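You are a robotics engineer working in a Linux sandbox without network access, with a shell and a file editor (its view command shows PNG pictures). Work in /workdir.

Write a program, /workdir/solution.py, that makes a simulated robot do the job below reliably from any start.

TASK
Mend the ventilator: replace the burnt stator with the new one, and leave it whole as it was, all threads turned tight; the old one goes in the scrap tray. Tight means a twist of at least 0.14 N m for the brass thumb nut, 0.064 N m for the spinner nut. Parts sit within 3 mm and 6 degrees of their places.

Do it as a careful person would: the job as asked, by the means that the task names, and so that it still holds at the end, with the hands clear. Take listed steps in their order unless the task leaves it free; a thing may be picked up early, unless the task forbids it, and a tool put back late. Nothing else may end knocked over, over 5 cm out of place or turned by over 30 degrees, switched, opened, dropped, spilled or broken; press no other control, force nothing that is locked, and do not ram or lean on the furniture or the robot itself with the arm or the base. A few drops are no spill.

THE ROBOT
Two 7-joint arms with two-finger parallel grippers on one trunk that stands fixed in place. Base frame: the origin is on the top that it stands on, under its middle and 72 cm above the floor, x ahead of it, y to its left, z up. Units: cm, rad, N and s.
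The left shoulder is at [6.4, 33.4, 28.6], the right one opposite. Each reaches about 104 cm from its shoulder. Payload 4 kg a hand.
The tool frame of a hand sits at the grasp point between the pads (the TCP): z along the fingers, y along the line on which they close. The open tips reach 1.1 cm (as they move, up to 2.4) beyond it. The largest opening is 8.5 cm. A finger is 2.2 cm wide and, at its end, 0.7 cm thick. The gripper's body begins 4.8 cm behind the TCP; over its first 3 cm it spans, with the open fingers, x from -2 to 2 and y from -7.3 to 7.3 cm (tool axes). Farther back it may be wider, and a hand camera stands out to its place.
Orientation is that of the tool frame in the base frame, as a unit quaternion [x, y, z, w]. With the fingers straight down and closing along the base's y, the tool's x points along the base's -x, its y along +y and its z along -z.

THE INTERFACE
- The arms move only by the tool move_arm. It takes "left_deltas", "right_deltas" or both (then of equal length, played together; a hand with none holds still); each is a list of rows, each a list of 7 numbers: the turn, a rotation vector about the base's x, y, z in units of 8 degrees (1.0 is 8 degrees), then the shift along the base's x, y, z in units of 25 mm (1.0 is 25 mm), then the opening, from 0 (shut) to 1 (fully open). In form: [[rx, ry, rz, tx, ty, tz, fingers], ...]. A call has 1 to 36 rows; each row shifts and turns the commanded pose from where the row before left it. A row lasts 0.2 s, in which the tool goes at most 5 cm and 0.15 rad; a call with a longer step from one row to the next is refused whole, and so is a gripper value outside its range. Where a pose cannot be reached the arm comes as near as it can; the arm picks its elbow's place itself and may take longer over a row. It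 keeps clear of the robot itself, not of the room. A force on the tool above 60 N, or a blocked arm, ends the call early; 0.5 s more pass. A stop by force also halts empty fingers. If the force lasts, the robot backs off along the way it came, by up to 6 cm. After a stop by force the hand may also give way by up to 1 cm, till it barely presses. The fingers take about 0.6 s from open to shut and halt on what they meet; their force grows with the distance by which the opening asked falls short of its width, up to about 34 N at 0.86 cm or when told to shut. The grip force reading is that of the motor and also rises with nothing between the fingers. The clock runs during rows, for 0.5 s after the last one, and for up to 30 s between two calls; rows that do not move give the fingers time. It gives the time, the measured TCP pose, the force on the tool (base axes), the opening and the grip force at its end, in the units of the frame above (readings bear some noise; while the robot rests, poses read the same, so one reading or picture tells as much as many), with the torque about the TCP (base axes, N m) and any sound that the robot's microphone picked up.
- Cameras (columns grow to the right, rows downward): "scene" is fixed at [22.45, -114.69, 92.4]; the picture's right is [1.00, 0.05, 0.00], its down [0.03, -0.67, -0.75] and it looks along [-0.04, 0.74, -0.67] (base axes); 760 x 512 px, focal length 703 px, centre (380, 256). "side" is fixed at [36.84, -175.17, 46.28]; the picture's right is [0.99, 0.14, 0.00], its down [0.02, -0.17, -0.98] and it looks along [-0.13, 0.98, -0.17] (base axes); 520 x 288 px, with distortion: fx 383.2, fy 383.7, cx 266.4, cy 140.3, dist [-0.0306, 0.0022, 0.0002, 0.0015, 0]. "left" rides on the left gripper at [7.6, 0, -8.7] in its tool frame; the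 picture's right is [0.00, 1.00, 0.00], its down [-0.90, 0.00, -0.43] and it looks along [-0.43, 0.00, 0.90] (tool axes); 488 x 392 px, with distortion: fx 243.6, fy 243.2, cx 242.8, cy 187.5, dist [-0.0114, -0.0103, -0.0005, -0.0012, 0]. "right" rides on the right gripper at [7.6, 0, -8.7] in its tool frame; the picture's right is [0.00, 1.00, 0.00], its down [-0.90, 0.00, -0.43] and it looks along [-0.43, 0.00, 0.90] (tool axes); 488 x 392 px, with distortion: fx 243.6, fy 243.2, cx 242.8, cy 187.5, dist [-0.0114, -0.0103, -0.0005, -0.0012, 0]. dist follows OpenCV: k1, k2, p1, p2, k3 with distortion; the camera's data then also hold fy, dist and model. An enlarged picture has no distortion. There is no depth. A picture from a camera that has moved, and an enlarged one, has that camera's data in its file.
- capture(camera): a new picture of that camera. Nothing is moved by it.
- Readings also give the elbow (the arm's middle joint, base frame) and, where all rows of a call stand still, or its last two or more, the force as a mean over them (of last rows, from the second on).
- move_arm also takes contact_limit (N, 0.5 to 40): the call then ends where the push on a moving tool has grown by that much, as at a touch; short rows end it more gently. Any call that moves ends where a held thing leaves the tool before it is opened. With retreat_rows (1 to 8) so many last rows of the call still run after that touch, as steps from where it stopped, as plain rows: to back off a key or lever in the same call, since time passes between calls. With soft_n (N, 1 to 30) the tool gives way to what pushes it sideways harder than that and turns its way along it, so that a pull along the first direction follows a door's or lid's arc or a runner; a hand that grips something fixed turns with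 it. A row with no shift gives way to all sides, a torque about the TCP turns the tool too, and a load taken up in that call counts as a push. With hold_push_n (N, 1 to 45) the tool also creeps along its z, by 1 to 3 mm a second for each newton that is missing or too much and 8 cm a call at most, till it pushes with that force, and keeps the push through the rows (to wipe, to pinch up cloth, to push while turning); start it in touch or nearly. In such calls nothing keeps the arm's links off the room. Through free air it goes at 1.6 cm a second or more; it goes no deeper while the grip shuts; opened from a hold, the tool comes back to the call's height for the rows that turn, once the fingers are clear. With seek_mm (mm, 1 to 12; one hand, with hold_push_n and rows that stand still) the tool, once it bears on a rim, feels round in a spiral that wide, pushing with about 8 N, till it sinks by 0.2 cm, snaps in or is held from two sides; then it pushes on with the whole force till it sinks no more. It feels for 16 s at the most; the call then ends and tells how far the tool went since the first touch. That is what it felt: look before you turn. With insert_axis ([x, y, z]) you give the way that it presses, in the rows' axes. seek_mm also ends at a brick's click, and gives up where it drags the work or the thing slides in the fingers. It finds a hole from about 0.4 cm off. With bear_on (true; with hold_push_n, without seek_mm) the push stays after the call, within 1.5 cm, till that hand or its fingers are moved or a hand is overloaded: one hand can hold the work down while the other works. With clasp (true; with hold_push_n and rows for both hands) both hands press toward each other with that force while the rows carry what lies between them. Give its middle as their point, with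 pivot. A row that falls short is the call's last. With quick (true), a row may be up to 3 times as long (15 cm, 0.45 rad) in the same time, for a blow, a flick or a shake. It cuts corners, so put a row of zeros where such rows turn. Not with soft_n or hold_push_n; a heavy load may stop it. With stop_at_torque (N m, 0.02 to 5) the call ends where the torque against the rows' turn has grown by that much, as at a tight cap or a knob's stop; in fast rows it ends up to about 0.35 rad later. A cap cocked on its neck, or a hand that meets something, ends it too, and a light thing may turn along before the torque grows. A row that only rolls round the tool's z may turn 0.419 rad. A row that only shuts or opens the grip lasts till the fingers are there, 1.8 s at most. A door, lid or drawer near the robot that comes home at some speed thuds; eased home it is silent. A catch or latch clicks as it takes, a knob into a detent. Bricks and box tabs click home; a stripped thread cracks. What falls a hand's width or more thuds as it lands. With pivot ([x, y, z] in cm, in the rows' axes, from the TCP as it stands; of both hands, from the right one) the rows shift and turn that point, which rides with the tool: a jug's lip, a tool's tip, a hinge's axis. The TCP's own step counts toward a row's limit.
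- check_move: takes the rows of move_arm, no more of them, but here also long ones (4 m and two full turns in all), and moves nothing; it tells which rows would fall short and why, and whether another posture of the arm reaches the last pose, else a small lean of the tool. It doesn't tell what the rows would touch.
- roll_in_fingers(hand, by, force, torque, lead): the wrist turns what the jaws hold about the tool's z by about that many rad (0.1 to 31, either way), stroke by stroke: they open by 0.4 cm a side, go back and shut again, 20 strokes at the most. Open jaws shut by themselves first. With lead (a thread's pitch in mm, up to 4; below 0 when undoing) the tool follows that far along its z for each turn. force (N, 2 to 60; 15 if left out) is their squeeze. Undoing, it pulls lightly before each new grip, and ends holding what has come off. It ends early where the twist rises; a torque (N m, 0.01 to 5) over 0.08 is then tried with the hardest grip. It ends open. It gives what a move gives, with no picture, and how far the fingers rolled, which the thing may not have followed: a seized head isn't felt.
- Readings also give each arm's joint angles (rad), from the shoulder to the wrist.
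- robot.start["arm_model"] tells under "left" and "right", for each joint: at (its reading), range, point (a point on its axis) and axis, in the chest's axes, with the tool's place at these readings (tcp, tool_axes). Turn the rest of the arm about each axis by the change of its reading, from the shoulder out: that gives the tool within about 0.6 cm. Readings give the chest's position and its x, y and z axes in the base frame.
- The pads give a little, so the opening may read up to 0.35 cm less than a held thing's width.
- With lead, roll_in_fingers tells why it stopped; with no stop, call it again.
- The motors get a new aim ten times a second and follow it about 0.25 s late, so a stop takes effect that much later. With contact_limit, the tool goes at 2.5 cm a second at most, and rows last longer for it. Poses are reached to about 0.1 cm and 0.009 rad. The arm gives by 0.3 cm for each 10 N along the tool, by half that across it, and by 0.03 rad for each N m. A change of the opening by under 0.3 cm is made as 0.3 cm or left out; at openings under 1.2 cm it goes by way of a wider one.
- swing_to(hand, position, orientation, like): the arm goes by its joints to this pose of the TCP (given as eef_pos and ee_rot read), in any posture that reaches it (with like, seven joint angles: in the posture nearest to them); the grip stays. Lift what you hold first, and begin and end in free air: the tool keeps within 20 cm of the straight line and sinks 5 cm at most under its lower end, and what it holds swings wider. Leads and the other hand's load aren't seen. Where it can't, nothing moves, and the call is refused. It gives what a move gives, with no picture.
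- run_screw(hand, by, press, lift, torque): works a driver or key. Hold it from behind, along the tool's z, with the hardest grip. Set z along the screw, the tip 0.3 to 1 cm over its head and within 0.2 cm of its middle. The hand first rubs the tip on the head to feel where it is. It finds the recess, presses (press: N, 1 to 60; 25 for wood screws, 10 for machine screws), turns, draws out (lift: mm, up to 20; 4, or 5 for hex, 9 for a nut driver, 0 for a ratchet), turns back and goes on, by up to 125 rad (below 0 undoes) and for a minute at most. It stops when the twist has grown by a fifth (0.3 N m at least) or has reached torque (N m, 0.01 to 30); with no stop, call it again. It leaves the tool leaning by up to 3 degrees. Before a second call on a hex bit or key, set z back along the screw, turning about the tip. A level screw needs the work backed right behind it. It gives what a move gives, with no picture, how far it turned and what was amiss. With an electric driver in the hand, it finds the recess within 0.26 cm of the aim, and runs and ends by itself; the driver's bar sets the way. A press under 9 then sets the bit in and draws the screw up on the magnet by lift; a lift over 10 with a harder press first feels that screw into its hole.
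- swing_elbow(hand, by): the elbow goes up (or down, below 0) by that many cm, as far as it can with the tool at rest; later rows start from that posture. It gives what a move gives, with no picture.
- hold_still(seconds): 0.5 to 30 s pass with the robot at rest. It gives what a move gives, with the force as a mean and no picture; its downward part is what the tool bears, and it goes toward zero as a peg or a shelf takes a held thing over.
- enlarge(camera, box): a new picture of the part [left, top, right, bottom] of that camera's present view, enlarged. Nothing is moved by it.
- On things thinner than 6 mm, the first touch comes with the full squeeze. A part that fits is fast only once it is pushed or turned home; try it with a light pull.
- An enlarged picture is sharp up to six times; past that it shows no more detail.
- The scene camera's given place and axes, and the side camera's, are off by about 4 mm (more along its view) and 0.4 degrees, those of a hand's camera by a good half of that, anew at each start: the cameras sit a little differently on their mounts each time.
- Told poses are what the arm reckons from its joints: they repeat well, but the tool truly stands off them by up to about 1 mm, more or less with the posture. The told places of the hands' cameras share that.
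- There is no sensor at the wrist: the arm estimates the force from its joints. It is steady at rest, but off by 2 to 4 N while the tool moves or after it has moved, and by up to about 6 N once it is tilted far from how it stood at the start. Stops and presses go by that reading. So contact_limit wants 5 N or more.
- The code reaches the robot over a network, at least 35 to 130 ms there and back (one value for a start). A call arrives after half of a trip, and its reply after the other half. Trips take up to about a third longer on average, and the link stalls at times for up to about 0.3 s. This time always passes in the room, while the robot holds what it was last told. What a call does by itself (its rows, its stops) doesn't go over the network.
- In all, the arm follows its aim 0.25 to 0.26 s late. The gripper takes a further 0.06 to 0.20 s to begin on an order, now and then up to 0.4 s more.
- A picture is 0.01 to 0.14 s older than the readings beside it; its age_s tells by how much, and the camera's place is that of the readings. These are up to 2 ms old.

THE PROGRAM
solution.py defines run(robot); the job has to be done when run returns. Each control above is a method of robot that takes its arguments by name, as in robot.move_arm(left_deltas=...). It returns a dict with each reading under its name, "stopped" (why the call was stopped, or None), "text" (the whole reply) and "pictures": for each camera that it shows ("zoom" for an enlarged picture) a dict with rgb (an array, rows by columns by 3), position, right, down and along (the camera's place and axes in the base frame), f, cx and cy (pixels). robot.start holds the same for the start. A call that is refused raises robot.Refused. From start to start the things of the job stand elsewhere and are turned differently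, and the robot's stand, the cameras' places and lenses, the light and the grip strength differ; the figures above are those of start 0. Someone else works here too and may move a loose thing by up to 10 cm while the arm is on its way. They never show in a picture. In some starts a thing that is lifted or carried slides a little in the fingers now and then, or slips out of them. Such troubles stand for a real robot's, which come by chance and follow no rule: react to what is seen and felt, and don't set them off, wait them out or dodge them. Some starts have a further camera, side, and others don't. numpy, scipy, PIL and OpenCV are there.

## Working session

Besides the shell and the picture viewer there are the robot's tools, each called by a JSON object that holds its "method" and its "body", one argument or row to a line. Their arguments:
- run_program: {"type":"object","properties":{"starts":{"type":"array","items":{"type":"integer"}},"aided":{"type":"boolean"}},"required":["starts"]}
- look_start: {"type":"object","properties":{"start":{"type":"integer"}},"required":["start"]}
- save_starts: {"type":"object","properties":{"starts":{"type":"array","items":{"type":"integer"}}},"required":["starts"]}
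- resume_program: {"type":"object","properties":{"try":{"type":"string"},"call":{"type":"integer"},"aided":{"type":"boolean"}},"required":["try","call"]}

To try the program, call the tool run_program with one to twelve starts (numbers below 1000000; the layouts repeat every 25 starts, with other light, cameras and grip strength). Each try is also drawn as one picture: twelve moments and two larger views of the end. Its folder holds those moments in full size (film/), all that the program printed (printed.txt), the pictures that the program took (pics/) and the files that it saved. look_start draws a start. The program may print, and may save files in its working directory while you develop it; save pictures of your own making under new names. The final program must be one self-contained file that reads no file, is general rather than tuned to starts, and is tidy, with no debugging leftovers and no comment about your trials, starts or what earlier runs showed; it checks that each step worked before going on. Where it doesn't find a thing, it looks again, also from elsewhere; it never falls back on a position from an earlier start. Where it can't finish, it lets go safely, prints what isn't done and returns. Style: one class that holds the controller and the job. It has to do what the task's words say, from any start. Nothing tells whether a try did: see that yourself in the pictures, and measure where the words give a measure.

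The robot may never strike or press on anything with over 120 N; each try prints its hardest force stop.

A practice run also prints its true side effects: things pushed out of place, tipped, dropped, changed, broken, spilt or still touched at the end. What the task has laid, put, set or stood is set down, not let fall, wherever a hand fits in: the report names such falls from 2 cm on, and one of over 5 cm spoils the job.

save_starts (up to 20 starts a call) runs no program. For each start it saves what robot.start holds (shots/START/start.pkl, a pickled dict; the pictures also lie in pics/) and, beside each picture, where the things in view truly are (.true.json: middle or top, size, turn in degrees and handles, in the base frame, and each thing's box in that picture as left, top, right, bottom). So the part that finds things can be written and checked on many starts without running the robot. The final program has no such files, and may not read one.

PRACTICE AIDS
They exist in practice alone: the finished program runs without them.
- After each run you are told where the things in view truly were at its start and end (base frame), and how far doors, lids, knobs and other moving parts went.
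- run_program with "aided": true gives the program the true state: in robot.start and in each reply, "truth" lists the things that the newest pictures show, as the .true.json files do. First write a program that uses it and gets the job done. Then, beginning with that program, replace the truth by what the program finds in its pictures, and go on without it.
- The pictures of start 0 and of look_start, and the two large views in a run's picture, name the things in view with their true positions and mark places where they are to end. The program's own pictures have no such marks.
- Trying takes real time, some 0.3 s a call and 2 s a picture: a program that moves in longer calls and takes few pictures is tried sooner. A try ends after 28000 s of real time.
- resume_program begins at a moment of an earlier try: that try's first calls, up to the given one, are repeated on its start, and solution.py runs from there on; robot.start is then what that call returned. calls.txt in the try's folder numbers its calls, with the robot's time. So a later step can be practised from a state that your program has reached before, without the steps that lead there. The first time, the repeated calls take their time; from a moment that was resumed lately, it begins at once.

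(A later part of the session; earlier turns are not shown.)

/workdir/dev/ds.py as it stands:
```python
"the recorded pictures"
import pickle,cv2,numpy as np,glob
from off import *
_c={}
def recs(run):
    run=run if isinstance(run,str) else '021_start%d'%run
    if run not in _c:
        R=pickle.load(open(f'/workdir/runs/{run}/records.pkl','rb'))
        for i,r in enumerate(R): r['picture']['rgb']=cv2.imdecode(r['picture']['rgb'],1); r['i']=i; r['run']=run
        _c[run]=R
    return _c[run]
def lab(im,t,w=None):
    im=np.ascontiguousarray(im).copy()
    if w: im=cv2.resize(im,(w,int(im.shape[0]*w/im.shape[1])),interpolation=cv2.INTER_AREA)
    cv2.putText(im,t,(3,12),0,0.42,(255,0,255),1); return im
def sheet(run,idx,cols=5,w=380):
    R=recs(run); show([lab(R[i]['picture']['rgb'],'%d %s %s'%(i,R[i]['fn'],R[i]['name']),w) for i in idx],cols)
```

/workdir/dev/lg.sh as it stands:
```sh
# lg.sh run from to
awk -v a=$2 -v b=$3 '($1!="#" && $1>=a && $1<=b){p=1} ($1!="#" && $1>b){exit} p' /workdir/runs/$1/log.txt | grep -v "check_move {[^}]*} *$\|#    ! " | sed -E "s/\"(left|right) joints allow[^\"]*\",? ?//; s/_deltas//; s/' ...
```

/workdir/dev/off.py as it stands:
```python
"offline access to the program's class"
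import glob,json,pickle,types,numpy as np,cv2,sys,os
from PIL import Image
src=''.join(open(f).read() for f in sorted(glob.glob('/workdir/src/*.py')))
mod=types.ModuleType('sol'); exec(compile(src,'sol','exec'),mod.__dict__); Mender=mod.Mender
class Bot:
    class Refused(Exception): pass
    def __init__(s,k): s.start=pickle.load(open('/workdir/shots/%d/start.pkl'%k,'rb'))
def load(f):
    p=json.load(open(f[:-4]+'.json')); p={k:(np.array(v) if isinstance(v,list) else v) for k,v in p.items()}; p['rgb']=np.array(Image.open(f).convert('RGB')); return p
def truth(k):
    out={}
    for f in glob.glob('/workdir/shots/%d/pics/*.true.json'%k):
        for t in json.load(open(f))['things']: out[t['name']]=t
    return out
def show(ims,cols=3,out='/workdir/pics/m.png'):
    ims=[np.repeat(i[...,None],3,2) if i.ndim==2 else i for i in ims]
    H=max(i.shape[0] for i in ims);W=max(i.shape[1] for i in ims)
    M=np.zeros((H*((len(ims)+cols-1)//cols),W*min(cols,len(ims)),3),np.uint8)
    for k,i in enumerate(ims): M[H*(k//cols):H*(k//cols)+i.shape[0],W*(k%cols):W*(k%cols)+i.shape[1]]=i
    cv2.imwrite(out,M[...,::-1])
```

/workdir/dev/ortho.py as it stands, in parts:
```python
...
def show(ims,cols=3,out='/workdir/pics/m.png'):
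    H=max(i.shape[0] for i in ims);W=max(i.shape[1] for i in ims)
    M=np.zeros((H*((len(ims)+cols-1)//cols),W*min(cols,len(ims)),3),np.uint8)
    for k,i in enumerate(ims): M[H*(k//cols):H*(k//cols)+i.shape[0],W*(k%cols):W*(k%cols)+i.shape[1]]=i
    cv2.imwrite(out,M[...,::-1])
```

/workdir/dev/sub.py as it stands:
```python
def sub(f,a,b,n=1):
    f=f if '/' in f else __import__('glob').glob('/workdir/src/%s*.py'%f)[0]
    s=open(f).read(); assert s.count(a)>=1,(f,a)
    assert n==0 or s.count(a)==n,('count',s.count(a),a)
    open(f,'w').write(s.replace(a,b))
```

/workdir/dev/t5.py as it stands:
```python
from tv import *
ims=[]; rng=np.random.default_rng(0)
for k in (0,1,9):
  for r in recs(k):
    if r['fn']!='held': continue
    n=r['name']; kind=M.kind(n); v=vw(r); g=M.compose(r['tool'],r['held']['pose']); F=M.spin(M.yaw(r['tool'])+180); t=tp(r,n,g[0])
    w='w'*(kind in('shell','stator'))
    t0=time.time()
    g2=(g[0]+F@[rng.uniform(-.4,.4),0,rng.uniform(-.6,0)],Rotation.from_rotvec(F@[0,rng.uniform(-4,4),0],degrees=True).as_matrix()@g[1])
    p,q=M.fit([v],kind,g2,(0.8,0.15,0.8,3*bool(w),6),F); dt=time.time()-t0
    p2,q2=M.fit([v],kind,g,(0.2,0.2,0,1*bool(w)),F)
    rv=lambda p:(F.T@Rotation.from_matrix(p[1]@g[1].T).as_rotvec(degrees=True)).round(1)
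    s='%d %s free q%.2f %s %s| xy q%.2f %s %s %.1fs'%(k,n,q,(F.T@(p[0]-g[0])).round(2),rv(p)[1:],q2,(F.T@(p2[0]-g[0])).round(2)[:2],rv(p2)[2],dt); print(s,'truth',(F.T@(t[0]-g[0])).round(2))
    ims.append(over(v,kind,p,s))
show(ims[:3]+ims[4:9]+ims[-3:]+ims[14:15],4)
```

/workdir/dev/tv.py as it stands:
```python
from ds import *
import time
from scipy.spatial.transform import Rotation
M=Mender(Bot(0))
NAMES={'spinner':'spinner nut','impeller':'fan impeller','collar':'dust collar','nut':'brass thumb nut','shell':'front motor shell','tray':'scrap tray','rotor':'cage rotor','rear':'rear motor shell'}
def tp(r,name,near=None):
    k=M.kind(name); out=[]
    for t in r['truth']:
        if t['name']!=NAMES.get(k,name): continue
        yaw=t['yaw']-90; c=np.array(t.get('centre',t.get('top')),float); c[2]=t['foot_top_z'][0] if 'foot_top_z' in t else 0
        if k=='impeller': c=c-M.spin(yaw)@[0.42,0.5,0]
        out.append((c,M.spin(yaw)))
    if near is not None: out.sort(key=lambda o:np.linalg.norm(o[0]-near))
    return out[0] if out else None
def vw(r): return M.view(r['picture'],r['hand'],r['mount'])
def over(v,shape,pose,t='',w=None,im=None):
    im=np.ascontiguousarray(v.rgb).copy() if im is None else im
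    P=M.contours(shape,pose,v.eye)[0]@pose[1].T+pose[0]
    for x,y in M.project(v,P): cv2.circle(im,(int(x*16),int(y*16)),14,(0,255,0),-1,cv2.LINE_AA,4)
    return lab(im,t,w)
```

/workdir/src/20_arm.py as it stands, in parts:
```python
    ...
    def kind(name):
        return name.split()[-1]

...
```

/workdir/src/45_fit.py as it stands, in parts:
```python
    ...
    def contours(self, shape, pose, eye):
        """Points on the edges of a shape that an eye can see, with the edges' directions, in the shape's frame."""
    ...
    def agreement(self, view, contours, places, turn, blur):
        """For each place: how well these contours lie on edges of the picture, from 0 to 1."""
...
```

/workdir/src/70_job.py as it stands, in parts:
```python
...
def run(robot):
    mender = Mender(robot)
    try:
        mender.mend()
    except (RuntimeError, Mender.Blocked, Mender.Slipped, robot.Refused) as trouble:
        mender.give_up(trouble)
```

View /workdir/pics/m.png

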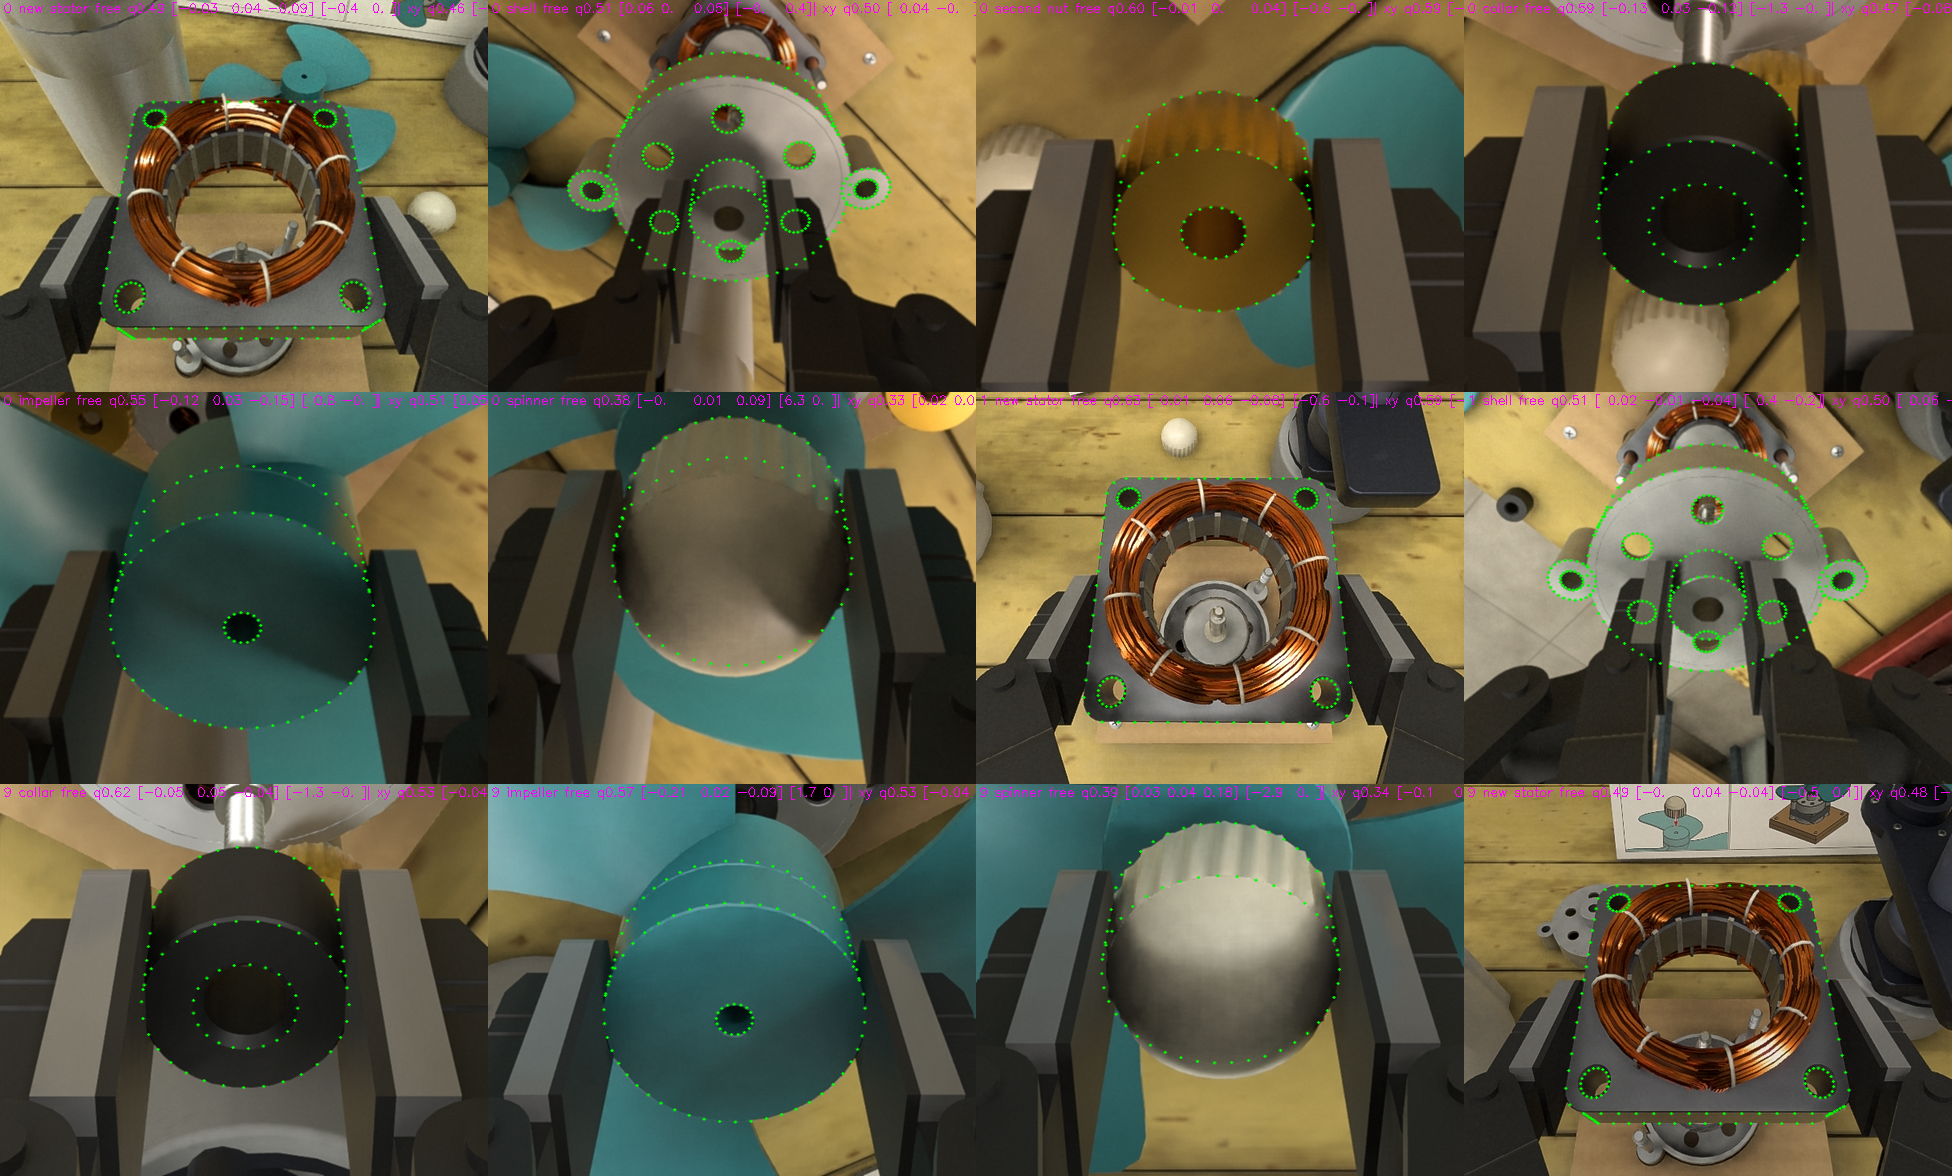

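```bash
cd /workdir && grep -n "^# \(take\|set_down\|   inspect\|   held\|insert\|recover\|   !\)" runs/021_start3/log.txt | cut -c1-190 | sed -n 1,48p
```

```text
3:#    ! move_arm ["left joints allow a turn about the tool's z of: [3.142, -3.316]"]
6:#    ! move_arm ["right joints allow a turn about the tool's z of: [5.061, -1.92]"]
8:#    ! swing_elbow ['right hand out of reach, approached as far as the arm can: row 1']
11:#    ! move_arm ["right joints allow a turn about the tool's z of: [4.189, -2.967]"]
13:#    ! swing_elbow ['right hand out of reach, approached as far as the arm can: row 1']
16:#    ! move_arm ["left joints allow a turn about the tool's z of: [5.061, -4.014]"]
21:#    ! move_arm ["left joints allow a turn about the tool's z of: [3.142, -2.967]"]
26:#    ! move_arm ["left joints allow a turn about the tool's z of: [3.316, -2.967]"]
31:#    ! move_arm ["left joints allow a turn about the tool's z of: [3.316, -2.618]"]
34:#    ! move_arm ["left joints allow a turn about the tool's z of: [4.363, -2.618]"]
39:#    ! move_arm ["left joints allow a turn about the tool's z of: [4.189, -2.967]"]
42:#    ! move_arm ["left joints allow a turn about the tool's z of: [3.142, -3.142]"]
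44:#    ! swing_elbow ['right hand out of reach, approached as far as the arm can: row 1']
47:#    ! move_arm ["right joints allow a turn about the tool's z of: [4.014, -5.061]"]
52:#    ! move_arm ["right joints allow a turn about the tool's z of: [2.967, -3.142]"]
57:#    ! move_arm ["right joints allow a turn about the tool's z of: [2.793, -3.316]"]
62:#    ! move_arm ["right joints allow a turn about the tool's z of: [2.618, -3.665]"]
67:#    ! move_arm ["right joints allow a turn about the tool's z of: [0.175, -6.283]"]
69:#    ! swing_elbow ['right hand out of reach, approached as far as the arm can: row 1']
73:#    ! swing_elbow ['right hand out of reach, approached as far as the arm can: row 1']
76:#    ! move_arm ["right joints allow a turn about the tool's z of: [1.571, -5.236]"]
81:#    ! move_arm ["right joints allow a turn about the tool's z of: [3.316, -3.491]"]
83:#    ! swing_elbow ['right hand out of reach, approached as far as the arm can: row 1']
87:#    ! swing_elbow ['right hand out of reach, approached as far as the arm can: row 1']
90:#    ! move_arm ["right joints allow a turn about the tool's z of: [3.316, -3.316]"]
93:#    ! move_arm ["right joints allow a turn about the tool's z of: [6.109, -0.524]"]
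95:#    ! swing_elbow ['right hand out of reach, approached as far as the arm can: row 1']
102:#    ! move_arm ["right joints allow a turn about the tool's z of: [5.585, -1.222]"]
104:#    ! swing_elbow ['right hand out of reach, approached as far as the arm can: row 1']
107:#    ! move_arm ["right joints allow a turn about the tool's z of: [4.887, -2.094]"]
109:#    ! swing_elbow ['right hand out of reach, approached as far as the arm can: row 1']
112:#    ! move_arm ["right joints allow a turn about the tool's z of: [4.189, -2.967]"]
114:#    ! swing_elbow ['right hand out of reach, approached as far as the arm can: row 1']
117:#    ! move_arm ["left joints allow a turn about the tool's z of: [5.76, -1.745]"]
120:#    ! move_arm ["left joints allow a turn about the tool's z of: [6.283, -0.175]"]
125:#    ! move_arm ["left joints allow a turn about the tool's z of: [4.712, -2.967]"]
127:#    ! swing_elbow ['left hand out of reach, approached as far as the arm can: row 1']
131:#    ! swing_elbow ['left hand out of reach, approached as far as the arm can: row 1']
134:#    ! move_arm ["left joints allow a turn about the tool's z of: [1.571, -6.283]"]
136:#    ! swing_elbow ['left hand out of reach, approached as far as the arm can: row 1']
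140:#    ! swing_elbow ['left hand out of reach, approached as far as the arm can: row 1']
143:#    ! move_arm ["left joints allow a turn about the tool's z of: [1.571, -5.934]"]
146:#    ! move_arm ["left joints allow a turn about the tool's z of: [2.967, -4.189]"]
148:#    ! swing_elbow ['left hand out of reach, approached as far as the arm can: row 1']
151:#    ! move_arm ["right joints allow a turn about the tool's z of: [2.618, -5.76]"]
153:#    ! swing_elbow ['right hand out of reach, approached as far as the arm can: row 1']
156:#    ! move_arm ["right joints allow a turn about the tool's z of: [0.698, -6.283]"]
158:#    ! swing_elbow ['right hand out of reach, approached as far as the arm can: row 1']
```

```bash
cd /workdir && grep -n "left the tool" runs/021_start3/log.txt | cut -c1-60; n=$(grep "left the tool" runs/021_start3/log.txt | head -1 | cut -d' ' -f1); bash dev/lg.sh 021_start3 $((n-14)) $((n+3)) 260; tail -32 runs/021_start0/log.txt | cut -c1-260
```

```text
769:447 846.1 move_arm {'left_deltas': 8} p[10.17, 16.45, 13
770:#    ! move_arm ["left joints allow a turn about the too
434 830.7 move_arm {left: 3} p[1.44,15.57,12.99] yaw136 F[-1.2,-0.6,1.8] T[-0.1,-0.35,-0.34] gap8.53 q[0.85,0.67,-0.52,2.16,-0.14,1.08,2.64] 
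435 832.9 swing_elbow {hand: left,by: 25.0} p[1.49,15.55,12.98] yaw136 F[-1.2,-0.5,2.0] T[-0.09,-0.29,-0.33] gap8.53 q[0.86,0.66,-0.5,2.16,-0.16,1.08,2.65] [left hand out of reach,approached as far as the arm can: row 1]
436 834.0 hold_still {seconds: 0.5} 
437 834.0 enlarge {camera: left,box: [156,150,329,289]} [2.80 times; it has an f,cx and cy of its own]
#    inspect new stator [-1.4 18.5  0. ] new stato [-1.4,18.5,2.2] y-134 t0
439 835.2 move_arm {left: 2} p[0.61,16.4,9.04] yaw136 F[-0.3,0.7,1.7] T[-0.14,-0.37,-0.29] gap8.53 q[0.89,0.77,-0.48,2.21,-0.13,0.93,2.65] 
440 838.4 move_arm {left: 13,contact_limit: 9} p[-0.67,17.52,3.16] yaw136 F[-0.2,-1.1,2.5] T[-0.04,-0.37,-0.33] gap8.53 q[0.95,0.93,-0.44,2.25,-0.1,0.72,2.67] 
441 839.2 move_arm {left: 1} p[-0.56,17.61,3.14] yaw136 F[-0.3,-1.2,2.5] T[-0.01,-0.38,-0.39] gap8.53 q[0.94,0.93,-0.43,2.26,-0.1,0.71,2.67] 
442 840.1 move_arm {left: 1} p[-0.46,17.63,3.25] yaw136 F[-0.7,-1.4,3.3] T[-0.06,-0.47,-0.44] gap8.53 q[0.94,0.93,-0.43,2.26,-0.1,0.72,2.67] 
443 841.3 move_arm {left: 1} p[-0.46,17.61,3.25] yaw136 F[-1.1,-2.2,2.9] T[-0.15,-0.49,-0.41] gap7.39 q[0.94,0.93,-0.43,2.26,-0.1,0.72,2.67] 
444 842.7 move_arm {left: 4} p[-0.52,17.66,7.27] yaw136 F[-0.2,-1.5,-5.1] T[0.18,-0.2,-0.55] gap7.39 q[0.91,0.82,-0.48,2.26,-0.12,0.83,2.64] 
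# insert left 181.0
445 844.1 swing_elbow {hand: left,by: 25.0} p[-0.52,17.67,7.2] yaw136 F[0.2,-0.1,-4.8] T[0.01,-0.13,-0.34] gap7.39 q[1.1,0.76,-0.22,2.27,-0.32,0.87,2.9] [left hand out of reach,approached as far as the arm can: row 1]
447 846.1 move_arm {left: 8} p[10.17,16.45,13.45] yaw155 F[-1.1,1.1,1.0] T[-0.16,-0.36,-0.25] gap6.24 q[0.54,0.62,-0.35,2.15,-0.17,1.14,2.81] [stopped in row 7 (left hand): the held thing left the tool; the commanded pose is now the measured one]
# recover new stator
448 847.5 move_arm {left: 4} p[10.16,16.51,18.47] yaw155 F[-1.3,-2.6,-0.2] T[0.43,-0.28,-0.7] gap6.24 q[0.51,0.49,-0.38,2.11,-0.19,1.31,2.79] [heard: thud]
# search new stator
449 849.0 swing_elbow {hand: left,by: 25.0} p[10.16,16.48,18.43] yaw155 F[-1.2,-2.7,0.8] T[0.34,-0.47,-0.73] gap6.24 q[0.76,0.46,-0.05,2.12,-0.27,1.34,2.95] [left hand out of reach,approached as far as the arm can: row 1]
# insert left 420.0
627 1191.7 check_move {'left_deltas': 6} 
628 1193.6 move_arm {'left_deltas': 6} p[12.01, -10.05, 16.55] yaw60 F[1.2, 2.0, -0.6] T[-0.34, 0.19, -0.13] gap3.20 q[1.61, 0.46, 0.26, 1.77, -0.14, 0.94, -2.34] ["left joints allow a turn about the tool's z of: [6.283, -1.222]"]
#    ! move_arm ["left joints allow a turn about the tool's z of: [6.283, -1.222]"]
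629 1193.6 check_move {'left_deltas': 9} 
630 1196.1 move_arm {'left_deltas': 9} p[19.23, -25.0, 17.63] yaw60 F[-1.4, 0.0, -0.3] T[-0.06, -0.12, -0.08] gap3.20 q[1.46, 0.79, 0.25, 1.11, -0.18, 1.27, -2.27] ["left joints allow a turn about the tool's z of: [3.316, -1.047]"]
#    ! move_arm ["left joints allow a turn about the tool's z of: [3.316, -1.047]"]
631 1196.9 swing_elbow {'hand': 'left', 'by': 25.0} p[19.2, -24.99, 17.68] yaw60 F[-1.3, -0.2, 0.0] T[-0.01, -0.08, -0.09] gap3.20 q[1.46, 0.78, 0.25, 1.11, -0.18, 1.27, -2.27] ['left hand out of reach, approached as far as the arm can: row 1']
#    ! swing_elbow ['left hand out of reach, approached as far as the arm can: row 1']
632 1198.0 hold_still {'seconds': 0.5} 
633 1198.0 enlarge {'camera': 'left', 'box': [172, 198, 302, 303]} ['3.70 times; it has an f, cx and cy of its own']
#    held spinner [ 19.18 -25.01  15.14] -90 spinner n [19.2, -25.0, 16.3] y-151 t0
634 1198.8 move_arm {'left_deltas': 1} p[19.2, -24.98, 17.67] yaw60 F[-1.2, -0.1, 0.1] T[-0.03, -0.08, -0.09] gap3.20 q[1.46, 0.78, 0.25, 1.11, -0.18, 1.27, -2.27] ["left joints allow a turn about the tool's z of: [3.316, -1.047]"]
#    ! move_arm ["left joints allow a turn about the tool's z of: [3.316, -1.047]"]
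635 1200.5 move_arm {'left_deltas': 1, 'contact_limit': 12} p[19.3, -24.99, 16.64] yaw60 F[-0.4, 0.2, 1.6] T[-0.06, 0.06, -0.02] gap3.20 q[1.46, 0.79, 0.24, 1.13, -0.19, 1.24, -2.26] ["left joints allow a turn about the tool's z of: [3.491, -1.047]"]
#    ! move_arm ["left joints allow a turn about the tool's z of: [3.491, -1.047]"]
636 1201.3 move_arm {'left_deltas': 1} p[19.22, -25.01, 16.81] yaw60 F[0.6, 1.0, 0.9] T[-0.18, 0.12, 0.02] gap3.20 q[1.46, 0.79, 0.24, 1.12, -0.19, 1.25, -2.27] ["left joints allow a turn about the tool's z of: [3.316, -1.047]"]
#    ! move_arm ["left joints allow a turn about the tool's z of: [3.316, -1.047]"]
637 1202.3 move_arm {'left_deltas': 2, 'contact_limit': 6} p[19.23, -25.05, 16.57] yaw60 F[0.9, 1.5, 3.6] T[-0.23, 0.18, 0.05] gap3.20 q[1.46, 0.8, 0.24, 1.13, -0.19, 1.24, -2.27] ["left joints allow a turn about the tool's z of: [3.491, -1.047]"]
#    ! move_arm ["left joints allow a turn about the tool's z of: [3.491, -1.047]"]
638 1203.4 move_arm {'left_deltas': 1} p[19.23, -25.01, 16.31] yaw60 F[2.3, 1.8, 1.4] T[-0.3, 0.36, 0.11] gap4.59 q[1.46, 0.8, 0.24, 1.13, -0.19, 1.24, -2.27] ["left joints allow a turn about the tool's z of: [3.491, -1.047]"]
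#    ! move_arm ["left joints allow a turn about the tool's z of: [3.491, -1.047]"]
639 1206.4 move_arm {'left_deltas': 8} p[19.13, -25.01, 27.16] yaw60 F[1.8, 1.7, 1.5] T[-0.15, 0.43, 0.01] gap4.59 q[1.45, 0.74, 0.26, 0.9, -0.17, 1.53, -2.29] ["left joints allow a turn about the tool's z of: [5.76, -0.873]"]
#    ! move_arm ["left joints allow a turn about the tool's z of: [5.76, -0.873]"]
640 1207.4 hold_still {'seconds': 0.5} 
641 1207.4 enlarge {'camera': 'left', 'box': [196, 132, 285, 204]} ['5.42 times; it has an f, cx and cy of its own']
#    inspect spinner [ 19.21 -25.07  14.04] spinner n [19.2, -25.0, 15.2] y-151 t0
642 1208.4 swing_elbow {'hand': 'left', 'by': 25.0} p[19.15, -25.01, 27.17] yaw60 F[1.7, 1.6, 1.5] T[-0.12, 0.42, 0.0] gap4.59 q[1.45, 0.74, 0.26, 0.9, -0.17, 1.53, -2.29] ['left hand out of reach, approached as far as the arm can: row 1']
#    ! swing_elbow ['left hand out of reach, approached as far as the arm can: row 1']
# unwind left
#     unwind -> False
# FAILED Blocked('the left arm has no clear way')
```

```bash
cd /workdir && grep "^# \(take\|set_down\|   inspect\|insert\|recover\)" runs/021_start3/log.txt | sed -E 's/ +/ /g' | cut -c1-130 | sed -n 1,38p; cat runs/021_start3/calls.txt | head -3; cat dev/fake.py
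```

```text
# inspect spinner [19.2 25. 13.8] spinner n [19.2, 25.0, 15.0] y90 t0
# take spinner right 0 30.0
# inspect spinner [19.2 25. 14.04] spinner n [19.2, 25.0, 15.2] y-59 t0
# set_down right [16.5, 9.5, 0.0] -60.0
# inspect spinner [16.5 9.51 0. ] spinner n [16.5, 9.6, 1.2] y-136 t0
# take impeller right 0 23.0
# inspect impeller [19.2 25. 10.4] fan impel [19.4, 25.6, 12.1] y113 t0
# set_down right [31.5, 3.5, 0.0] 23.0
# inspect impeller [31.5 3.51 0. ] fan impel [31.7, 4.1, 1.7] y113 t0
# take collar right 0 60.0
# inspect collar [19.2 25. 8.8] dust coll [19.2, 24.9, 9.5] y90 t0
# set_down right [31.5, 20.0, 0.0] 60.0
# inspect collar [31.4 20.04 0. ] dust coll [31.5, 20.1, 0.7] y92 t0
# inspect first nut [22.13 22.07 7.4 ] brass thu [22.1, 22.0, 8.3] y90 t0
# take first nut right 0 135.0
# inspect first nut [22.1 22. 8. ] brass thu [22.1, 22.0, 8.9] y-127 t0
# set_down right [31.5, 30.5, 0.0] 135.0
# inspect first nut [31.52 30.45 0. ] brass thu [31.5, 30.5, 0.9] y-127 t0
# inspect second nut [16.27 27.93 7.4 ] brass thu [16.2, 27.9, 8.3] y90 t0
# take second nut right 6 -45.0
# inspect second nut [16.2 27.9 8. ] brass thu [16.2, 27.9, 8.9] y-146 t0
# set_down right [21.0, 38.0, 0.0] -75.0
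# inspect second nut [21.02 37.99 0. ] brass thu [21.0, 38.0, 0.9] y-177 t0
# take shell right 0 45.0
# inspect shell [19.2 25. 5.2] front mot [19.2, 25.0, 7.0] y90 t0
# set_down right [16.5, -7.0, 0.0] 45.0
# inspect shell [16.51 -7.05 0. ] front mot [16.5, -7.1, 1.8] y90 t0
# take burnt stator left -60 180.0
# inspect burnt stator [19.2 25. 2.15] burnt sta [19.2, 25.0, 4.3] y91 t0
# set_down left [20.7, 54.0, 0.4] 180.0
# inspect burnt stator [20.63 53.96 0.4 ] burnt sta [20.6, 54.0, 2.6] y90 t0
# take new stator right 0 76.0
# inspect new stator [ 1.8 12.5 0. ] new stato [1.8, 12.5, 2.2] y166 t0
# set_down right [-1.5, 18.5, 0.0] 136.0
# inspect new stator [-1.42 18.44 0. ] new stato [-1.4, 18.5, 2.2] y-134 t0
# take new stator left -47 -224.0
# inspect new stator [-1.4 18.5 0. ] new stato [-1.4, 18.5, 2.2] y-134 t0
# insert left 181.0
1 0.1 s check_move
2 5.2 s move_arm
3 5.3 s check_move
"kinematic stand-in for checking plans and logic offline"
import sys,time,traceback
sys.path.insert(0,'/workdir/dev')
from off import *
from scipy.spatial.transform import Rotation
class Fake(Bot):
    def bind(s,m):
        s.m=m; s.t=0; s.calls=0; s.st={h:dict(q=m.joints(h),pose=m.pose(h),gap=8.5) for h in m.HANDS}; s.tight=set(); s.low=9; s.swings=0; s.short=0; s.elbows=0
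    def reply(s,stopped=None,text=''):
        s.calls+=1; r=dict(stopped=stopped,text=text,time=s.t)
        for h,a in s.st.items():
            r[h+'_eef_pos']=a['pose'][0].copy(); r[h+'_ee_rot']=Rotation.from_matrix(a['pose'][1]).as_quat(); r[h+'_joint angles']=a['q']; r[h+'_finger_gap']=a['gap']; r[h+'_force']=[0,0,0]; r[h+'_wrist_torque']=[0,0,0]
        return r
    def between(s,h):
        m=s.m; a=m.arm[h]
        if a.held: return a.held.name
        p=s.st[h]['pose'][0]
        for n,(pl,t) in m.things.items():
            if m.kind(n) in m.PARTS and 'room' not in n and np.linalg.norm((p-pl)[:2])<(2.5 if 'stator' in n else 1.7) and 0.3<p[2]-pl[2]-m.part(n).floor<3 and (n not in m.built or m.kind(n)=='nut' or not any(m.things[o][0][2]>pl[2] for o in m.built)): return n
    def move_arm(s,left_deltas=None,right_deltas=None,contact_limit=None,**k):
        m=s.m; h='left' if left_deltas else 'right'; a=s.st[h]; rows=left_deltas or right_deltas; assert len(rows)<=36
        s.t+=0.6
        for r in rows:
            r=np.array(r); tw=np.radians(r[:3]*8); sh=r[3:6]*2.5
            p,R=a['pose']; roll=np.linalg.norm(np.cross(tw,R[:,2]))<1e-3
            assert np.linalg.norm(sh)<=5 and np.linalg.norm(tw)<=(0.419 if roll else 0.15),(r,)
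            new=(p+sh,Rotation.from_rotvec(tw).as_matrix()@R); s.t+=0.2
            q,ok=m.solve(h,new[0][None],new[1][None],a['q'][None])
            if not ok[0]: print('   OUT OF REACH',h,new[0].round(1)); return s.reply(None,'out of reach')
            n=s.between(h); held=m.arm[h].held
            if contact_limit and held:
                pl=m.compose(new,held.pose)[0]; floor=0.0
                if np.linalg.norm((pl-m.seats[n][0])[:2])<0.5: floor=m.entry(n)[2]
                elif np.linalg.norm((pl-m.things['tray'][0])[:2])<3: floor=0.4
                if pl[2]<floor and sh[2]<0:
                    a['pose']=(new[0]+[0,0,floor-pl[2]],new[1]); a['q']=q[0]; return s.reply('force changed')
            if contact_limit and not held and n in s.tight and sh[2]>0 and a['gap']<m.part(n).width+0.1: return s.reply('force changed')
            a['pose'],a['q']=new,q[0]; g=r[6]*8.5
            if n and g<m.part(n).width and a['gap']>=m.part(n).width-0.1: g=m.part(n).width-0.05
            a['gap']=g
        return s.reply()
    def check_move(s,left_deltas=None,right_deltas=None):
        h='left' if left_deltas else 'right'; a=s.st[h]; rows=left_deltas or right_deltas; assert len(rows)<=36
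        q=a['q']; pose=a['pose']; s.calls+=1
        for r in rows:
            r=np.array(r); end=(pose[0]+r[3:6]*2.5,Rotation.from_rotvec(np.radians(r[:3]*8)).as_matrix()@pose[1])
            for p,R in s.m.between(pose,end):
                (q,),(ok,)=s.m.solve(h,p[None],R[None],q[None])
                if not ok: s.short+=1; return dict(text='would fall short')
            pose=end
        return dict(text='every row is in reach')
    def hold_still(s,seconds): s.t+=seconds; return s.reply()
    def roll_in_fingers(s,hand,**k): s.tight.add(s.between(hand)); s.t+=12; return s.reply('the twist rose to the torque asked for')
    def swing_elbow(s,hand,by):
        a=s.st[hand]; q=a['q'].copy(); s.elbows+=1
        def el(q): return s.m.chain(hand,q[None])[2][0,3,2]
        for f in range(80):
            pl,tu,po,ax=s.m.chain(hand,q[None]); J=np.concatenate([np.cross(ax,pl[:,None]-po),30*ax],2)[0]
            nv=np.linalg.svd(J.T)[2][-1]; best=q
            for sg in (1,-1):
                qq,ok=s.m.solve(hand,a['pose'][0][None],a['pose'][1][None],(q+sg*0.05*nv)[None])
                if ok[0] and el(qq[0])>el(best)+0.01: best=qq[0]
            if best is q: break
            q=best
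        a['q']=q; s.t+=3; return s.reply()
    def swing_to(s,hand,position,orientation,like):
        s.st[hand].update(q=np.array(like),pose=(np.array(position),Rotation.from_quat(orientation).as_matrix())); s.t+=5; s.swings+=1; return s.reply()
class Dry(Mender):
    verbose=False
    def snap(s,h): return types.SimpleNamespace(picture=None)
    def view(s,*a): return None
    def calibrate(s,h,v): print('  calib views',h,len(v),end=';'); return 99
    def find_fan(s,v):
        c=np.array(s.T['burnt stator']['centre'])*[1,1,0]; return (c,np.eye(3)),(c,np.eye(3))
    measure_fan=find_fan
    def locate(s,n,v):
        c=s.find_fan(0)[0][0]
        if n=='tray': s.things[n]=(c+[1.5,29,0],np.eye(3))
        else: t=s.T[n]; s.things[n]=(np.array(t['centre'])*[1,1,0],s.spin(t['yaw']))
    def chart(s,v):
        c=s.things['base'][0]; X,Y=s.cells[...,0],s.cells[...,1]; s.columns=np.zeros((0,4)); s.bounds=np.array([max(-85,c[1]-65)-25,min(85,c[1]+65)+25])
        s.bare=(X<c[0]+14)&((X>-9)|(np.abs(Y-c[1])>24))&(np.abs(Y-c[1])<65)&(s.distances(s.cells.reshape(-1,3)).reshape(X.shape)>1)
        s.columns=np.array([(x,y,1.8,h) for x,h in((-11,6),(-14,14),(-18,25)) for y in np.arange(c[1]-22,c[1]+22,2.5)])
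    def inspect(s,h,n): return True
    def inspect_held(s,h): return True
    def inspect_seat(s,h,n): return True
    def inspect_tray(s,h): return True
    def travel(s,h,goal,gap=None):
        try: return super().travel(h,goal,gap)
        except s.Blocked:
            s.takes.append('BLK8')
            if s.verbose:
                w=s.now[h+'_finger_gap'] if s.arm[h].held or gap is None else gap
                q,ok=s.postures(h,goal[0][None],goal[1][None])
                print('\n  NOWAY',h,s.arm[h].aim[0].round(1),round(s.hand_yaw(h)),'->',goal[0].round(1),round(s.yaw(goal)+180),s.joints(h).round(2),q.round(2),ok)
                if ok[0]: print(s.clearance(h,s.waypoints(h,goal),w).round(1))
                (c,r),(l,t)=s.body(h,q,w); rb=np.vstack([s.MAST,s.spheres(s.other(h))]); co=s.obstacles()
                print('\n    goal: cols',s.above(c,r,co),'robot',s.apart(c,r,rb),'links',s.apart(l,t,rb),'mast',s.apart(l,t,s.MAST),'other q',s.joints(s.other(h)).round(2))
                if s.arm[h].held: print('     load',s.above(*s.load(h,q),co),s.apart(*s.load(h,q),rb))
            raise
    def stroke(s,n):
        k=super().stroke(n)
        if k.lean or np.ptp(k.rolls)<90: s.takes.append('8stroke(%d,%d,%d)'%(k.yaw,k.lean,np.ptp(k.rolls)))
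        return k
    def take(s,n,h,lean,yaw):
        if s.verbose: print('\n  take',n,h,lean,round(yaw),s.things[n][0].round(1),end='')
        s.takes.append('%s:%s%s'%(n[:3]+n[-2:],h[0],lean or '')); return super().take(n,h,lean,yaw)
if __name__=='__main__':
    Dry.verbose='-v' in sys.argv
    for k in [int(a) for a in sys.argv[1:] if a!='-v']:
        t0=time.time(); b=Fake(k); m=Dry(b); b.bind(m); m.T=truth(k); m.takes=[]
        print(k,m.T['burnt stator']['centre'][:2],m.T.get('new stator',{}).get('centre'),end='')
        try: m.mend(); res='ok'
        except Exception as e:
            res='FAIL '+repr(e)
            if not isinstance(e,(RuntimeError,m.Blocked)) or Dry.verbose: traceback.print_exc()
        print(' ->',res,'t',round(b.t),'calls',b.calls,'swings',b.swings,'short',b.short,'elbows',b.elbows,'cpu',round(time.time()-t0),'takes',len(m.takes),' '.join(t for t in m.takes if 'or:' in t or '8' in t),flush=True)
```

```bash
cd /workdir/dev && python3 - <<'E'
from sub import sub
sub('45','''                found.append(np.c_[points + top * self.UP, ways])
        return''','''                found.append(np.c_[points + top * self.UP, ways])
        if shape == "spinner":
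            found[0] = np.c_[points + top * self.UP, ways][facing | (eye[2] < top)]
            found.append(self.dome(eye, top * self.UP, np.array([radius, radius, self.PARTS[shape].height - top])))
        return''')
sub('45','''    @staticmethod
    def slopes(''','''    def dome(self, eye, middle, radii):
        """The outline of an ellipsoid's upper half as an eye sees it: points and directions."""
        eye = (eye - middle) / radii
        toward = Rotation.align_vectors(eye, self.UP)[0]
        points, ways = self.rim(np.sqrt(1 - 1 / (eye @ eye)), 0, 0, 40)
        points = toward.apply(points) + eye / (eye @ eye)
        return np.c_[middle + points * radii, toward.apply(ways) * radii][points[:, 2] > 0]

    @staticmethod
    def slopes(''')
sub('45','def rim(radius, half_x, half_y):','def rim(radius, half_x=0.0, half_y=0.0, count=None):')
sub('45','int(min(12 + 3 * run[-1], 64))','count or int(min(12 + 3 * run[-1], 64))')
sub('45','self.rim(radius, *(halves or (0, 0)))','self.rim(radius, *halves)')
sub('45','(eye @ eye)), 0, 0, 40)','(eye @ eye)), count=40)')
E
cat > t7.py <<'E'
from tv import *
ims=[]
def data(fn):
    return [(vw(r),r) for k in (0,1,3,9) for r in recs(k) if fn(r)]
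def tune(kind,D,make,x0,steps,spans,rounds=3,blur=1.5):
    x=np.array(x0,float)
    for it in range(rounds):
        M.SHAPES[kind]=make(*x)
        P=[M.fit([v],kind,t,spans) for v,t in D]
        print(kind,x.round(3),np.mean([q for p,q in P]).round(3))
        for j,st in enumerate(steps):
            sc=[]; c=x[j]+st*np.arange(-6,7)
            for val in c:
                y=x.copy(); y[j]=val; M.SHAPES[kind]=make(*y)
                sc.append(np.mean([M.agreement(v,M.contours(kind,p,v.eye),p[0][None],p[1],blur)[0] for (v,t),(p,q) in zip(D,P)]))
            x[j]=c[np.argmax(np.convolve(np.pad(sc,1,mode='edge'),[1,2,1],'valid'))]
    M.SHAPES[kind]=make(*x); print(x.round(3),[round(q,2) for p,q in P]); return P
if __name__=='__main__':
  D=[(v,tp(r,'tray')) for v,r in data(lambda r:r['fn']=='tray' and not r['held'])]
  P=tune('tray',D,lambda w,r,z,w2,r2:[(0,0,r,z,z,w-r,w-r),(0,0,r2,z,z,w2-r2,w2-r2)],[7,1.4,2.5,6.6,1.2],[.03,.1,.04,.03,.1],(.3,.3,0,1))
  ims+=[over(v,'tray',p) for (v,t),(p,q) in zip(D,P)]
  D=[(v,(tp(r,'rear')[0]*[1,1,0],np.eye(3))) for v,r in data(lambda r:r['fn']=='seat' and M.kind(r['name']) in('stator','shell'))]
  P=tune('base',D,lambda a,b,z,x_,y_,r,zs:[(0,0,.05,0,z,a,b)]+[(x,y,r,zs,zs) for x in(-x_,x_) for y in(-y_,y_)],[6.45,7.45,2.3,5.3,6.25,.4,2.35],[.03,.03,.04,.02,.02,.02,.04],(.3,.3,0,1))
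  ims+=[over(v,'base',p) for (v,t),(p,q) in zip(D,P)][:4]
  D=[(v,tp(r,'spinner')) for v,r in data(lambda r:r['name']=='spinner' and r['fn'] in('held','inspect'))]
  P=tune('spinner',D,lambda r,b,t:[(0,0,r,b,t)],[1.57,0,1.3],[.01,.03,.03],(.3,.3),blur=2.5)
  print([(p[0]-t[0]).round(2)[:2].tolist() for (v,t),(p,q) in zip(D,P)])
  ims+=[over(v,'spinner',p) for (v,t),(p,q) in zip(D,P)][2:6]
  show(ims,4)
E
python3 t7.py; python3 t5.py | grep spinner; python3 t7.py >/dev/null
```

```text
tray [7.  1.4 2.5 6.6 1.2] 0.532
tray [6.97 1.2  2.54 6.72 1.  ] 0.732
tray [6.94 1.1  2.54 6.9  1.  ] 0.746
[6.94 1.2  2.62 6.93 1.2 ] [np.float64(0.72), np.float64(0.78), np.float64(0.75), np.float64(0.73)]
base [6.45 7.45 2.3  5.3  6.25 0.4  2.35] 0.408
base [6.45 7.45 2.3  5.32 6.33 0.4  2.35] 0.478
base [6.45 7.48 2.3  5.32 6.33 0.4  2.35] 0.479
[6.45 7.48 2.3  5.32 6.33 0.4  2.35] [np.float64(0.3), np.float64(0.5), np.float64(0.63), np.float64(0.53), np.float64(0.61), np.float64(0.31), np.float64(0.47)]
spinner [1.57 0.   1.3 ] 0.398
spinner [1.57 0.09 1.3 ] 0.406
spinner [1.57 0.24 1.3 ] 0.43
[1.57 0.27 1.3 ] [np.float64(0.46), np.float64(0.46), np.float64(0.43), np.float64(0.41), np.float64(0.36), np.float64(0.45), np.float64(0.48), np.float64(0.46), np.float64(0.42), np.float64(0.41), np.float64(0.37), np.float64(0.46), np.float64(0.47), np.float64(0.42), np.float64(0.42), np.float64(0.42), np.float64(0.42), np.float64(0.45), np.float64(0.43), np.float64(0.43), np.float64(0.37), np.float64(0.42), np.float64(0.44)]
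[[0.09, 0.06], [0.09, 0.04], [0.03, 0.04], [0.03, 0.14], [0.07, 0.18], [0.1, 0.06], [-0.01, -0.09], [0.0, -0.1], [-0.0, -0.13], [0.0, -0.12], [-0.06, -0.15], [-0.04, -0.02], [-0.0, -0.07], [0.04, 0.01], [0.01, 0.03], [-0.01, -0.08], [0.06, -0.04], [0.0, -0.08], [0.05, 0.02], [0.04, 0.03], [0.0, -0.02], [0.07, 0.04], [0.07, -0.03]]
0 spinner free q0.43 [0.11 0.01 0.1 ] [-2.8  0. ]| xy q0.36 [0.01 0.01] 0.0 0.1s truth [ 0.   -0.01  0.07]
1 spinner free q0.41 [ 0.05  0.02 -0.03] [-2.2 -0. ]| xy q0.40 [0.05 0.03] 0.0 0.2s truth [ 0.04 -0.02  0.04]
9 spinner free q0.47 [-0.1   0.01 -0.09] [-3.8  0. ]| xy q0.38 [-0.08  0.04] 0.0 0.1s truth [0.01 0.03 0.  ]
```

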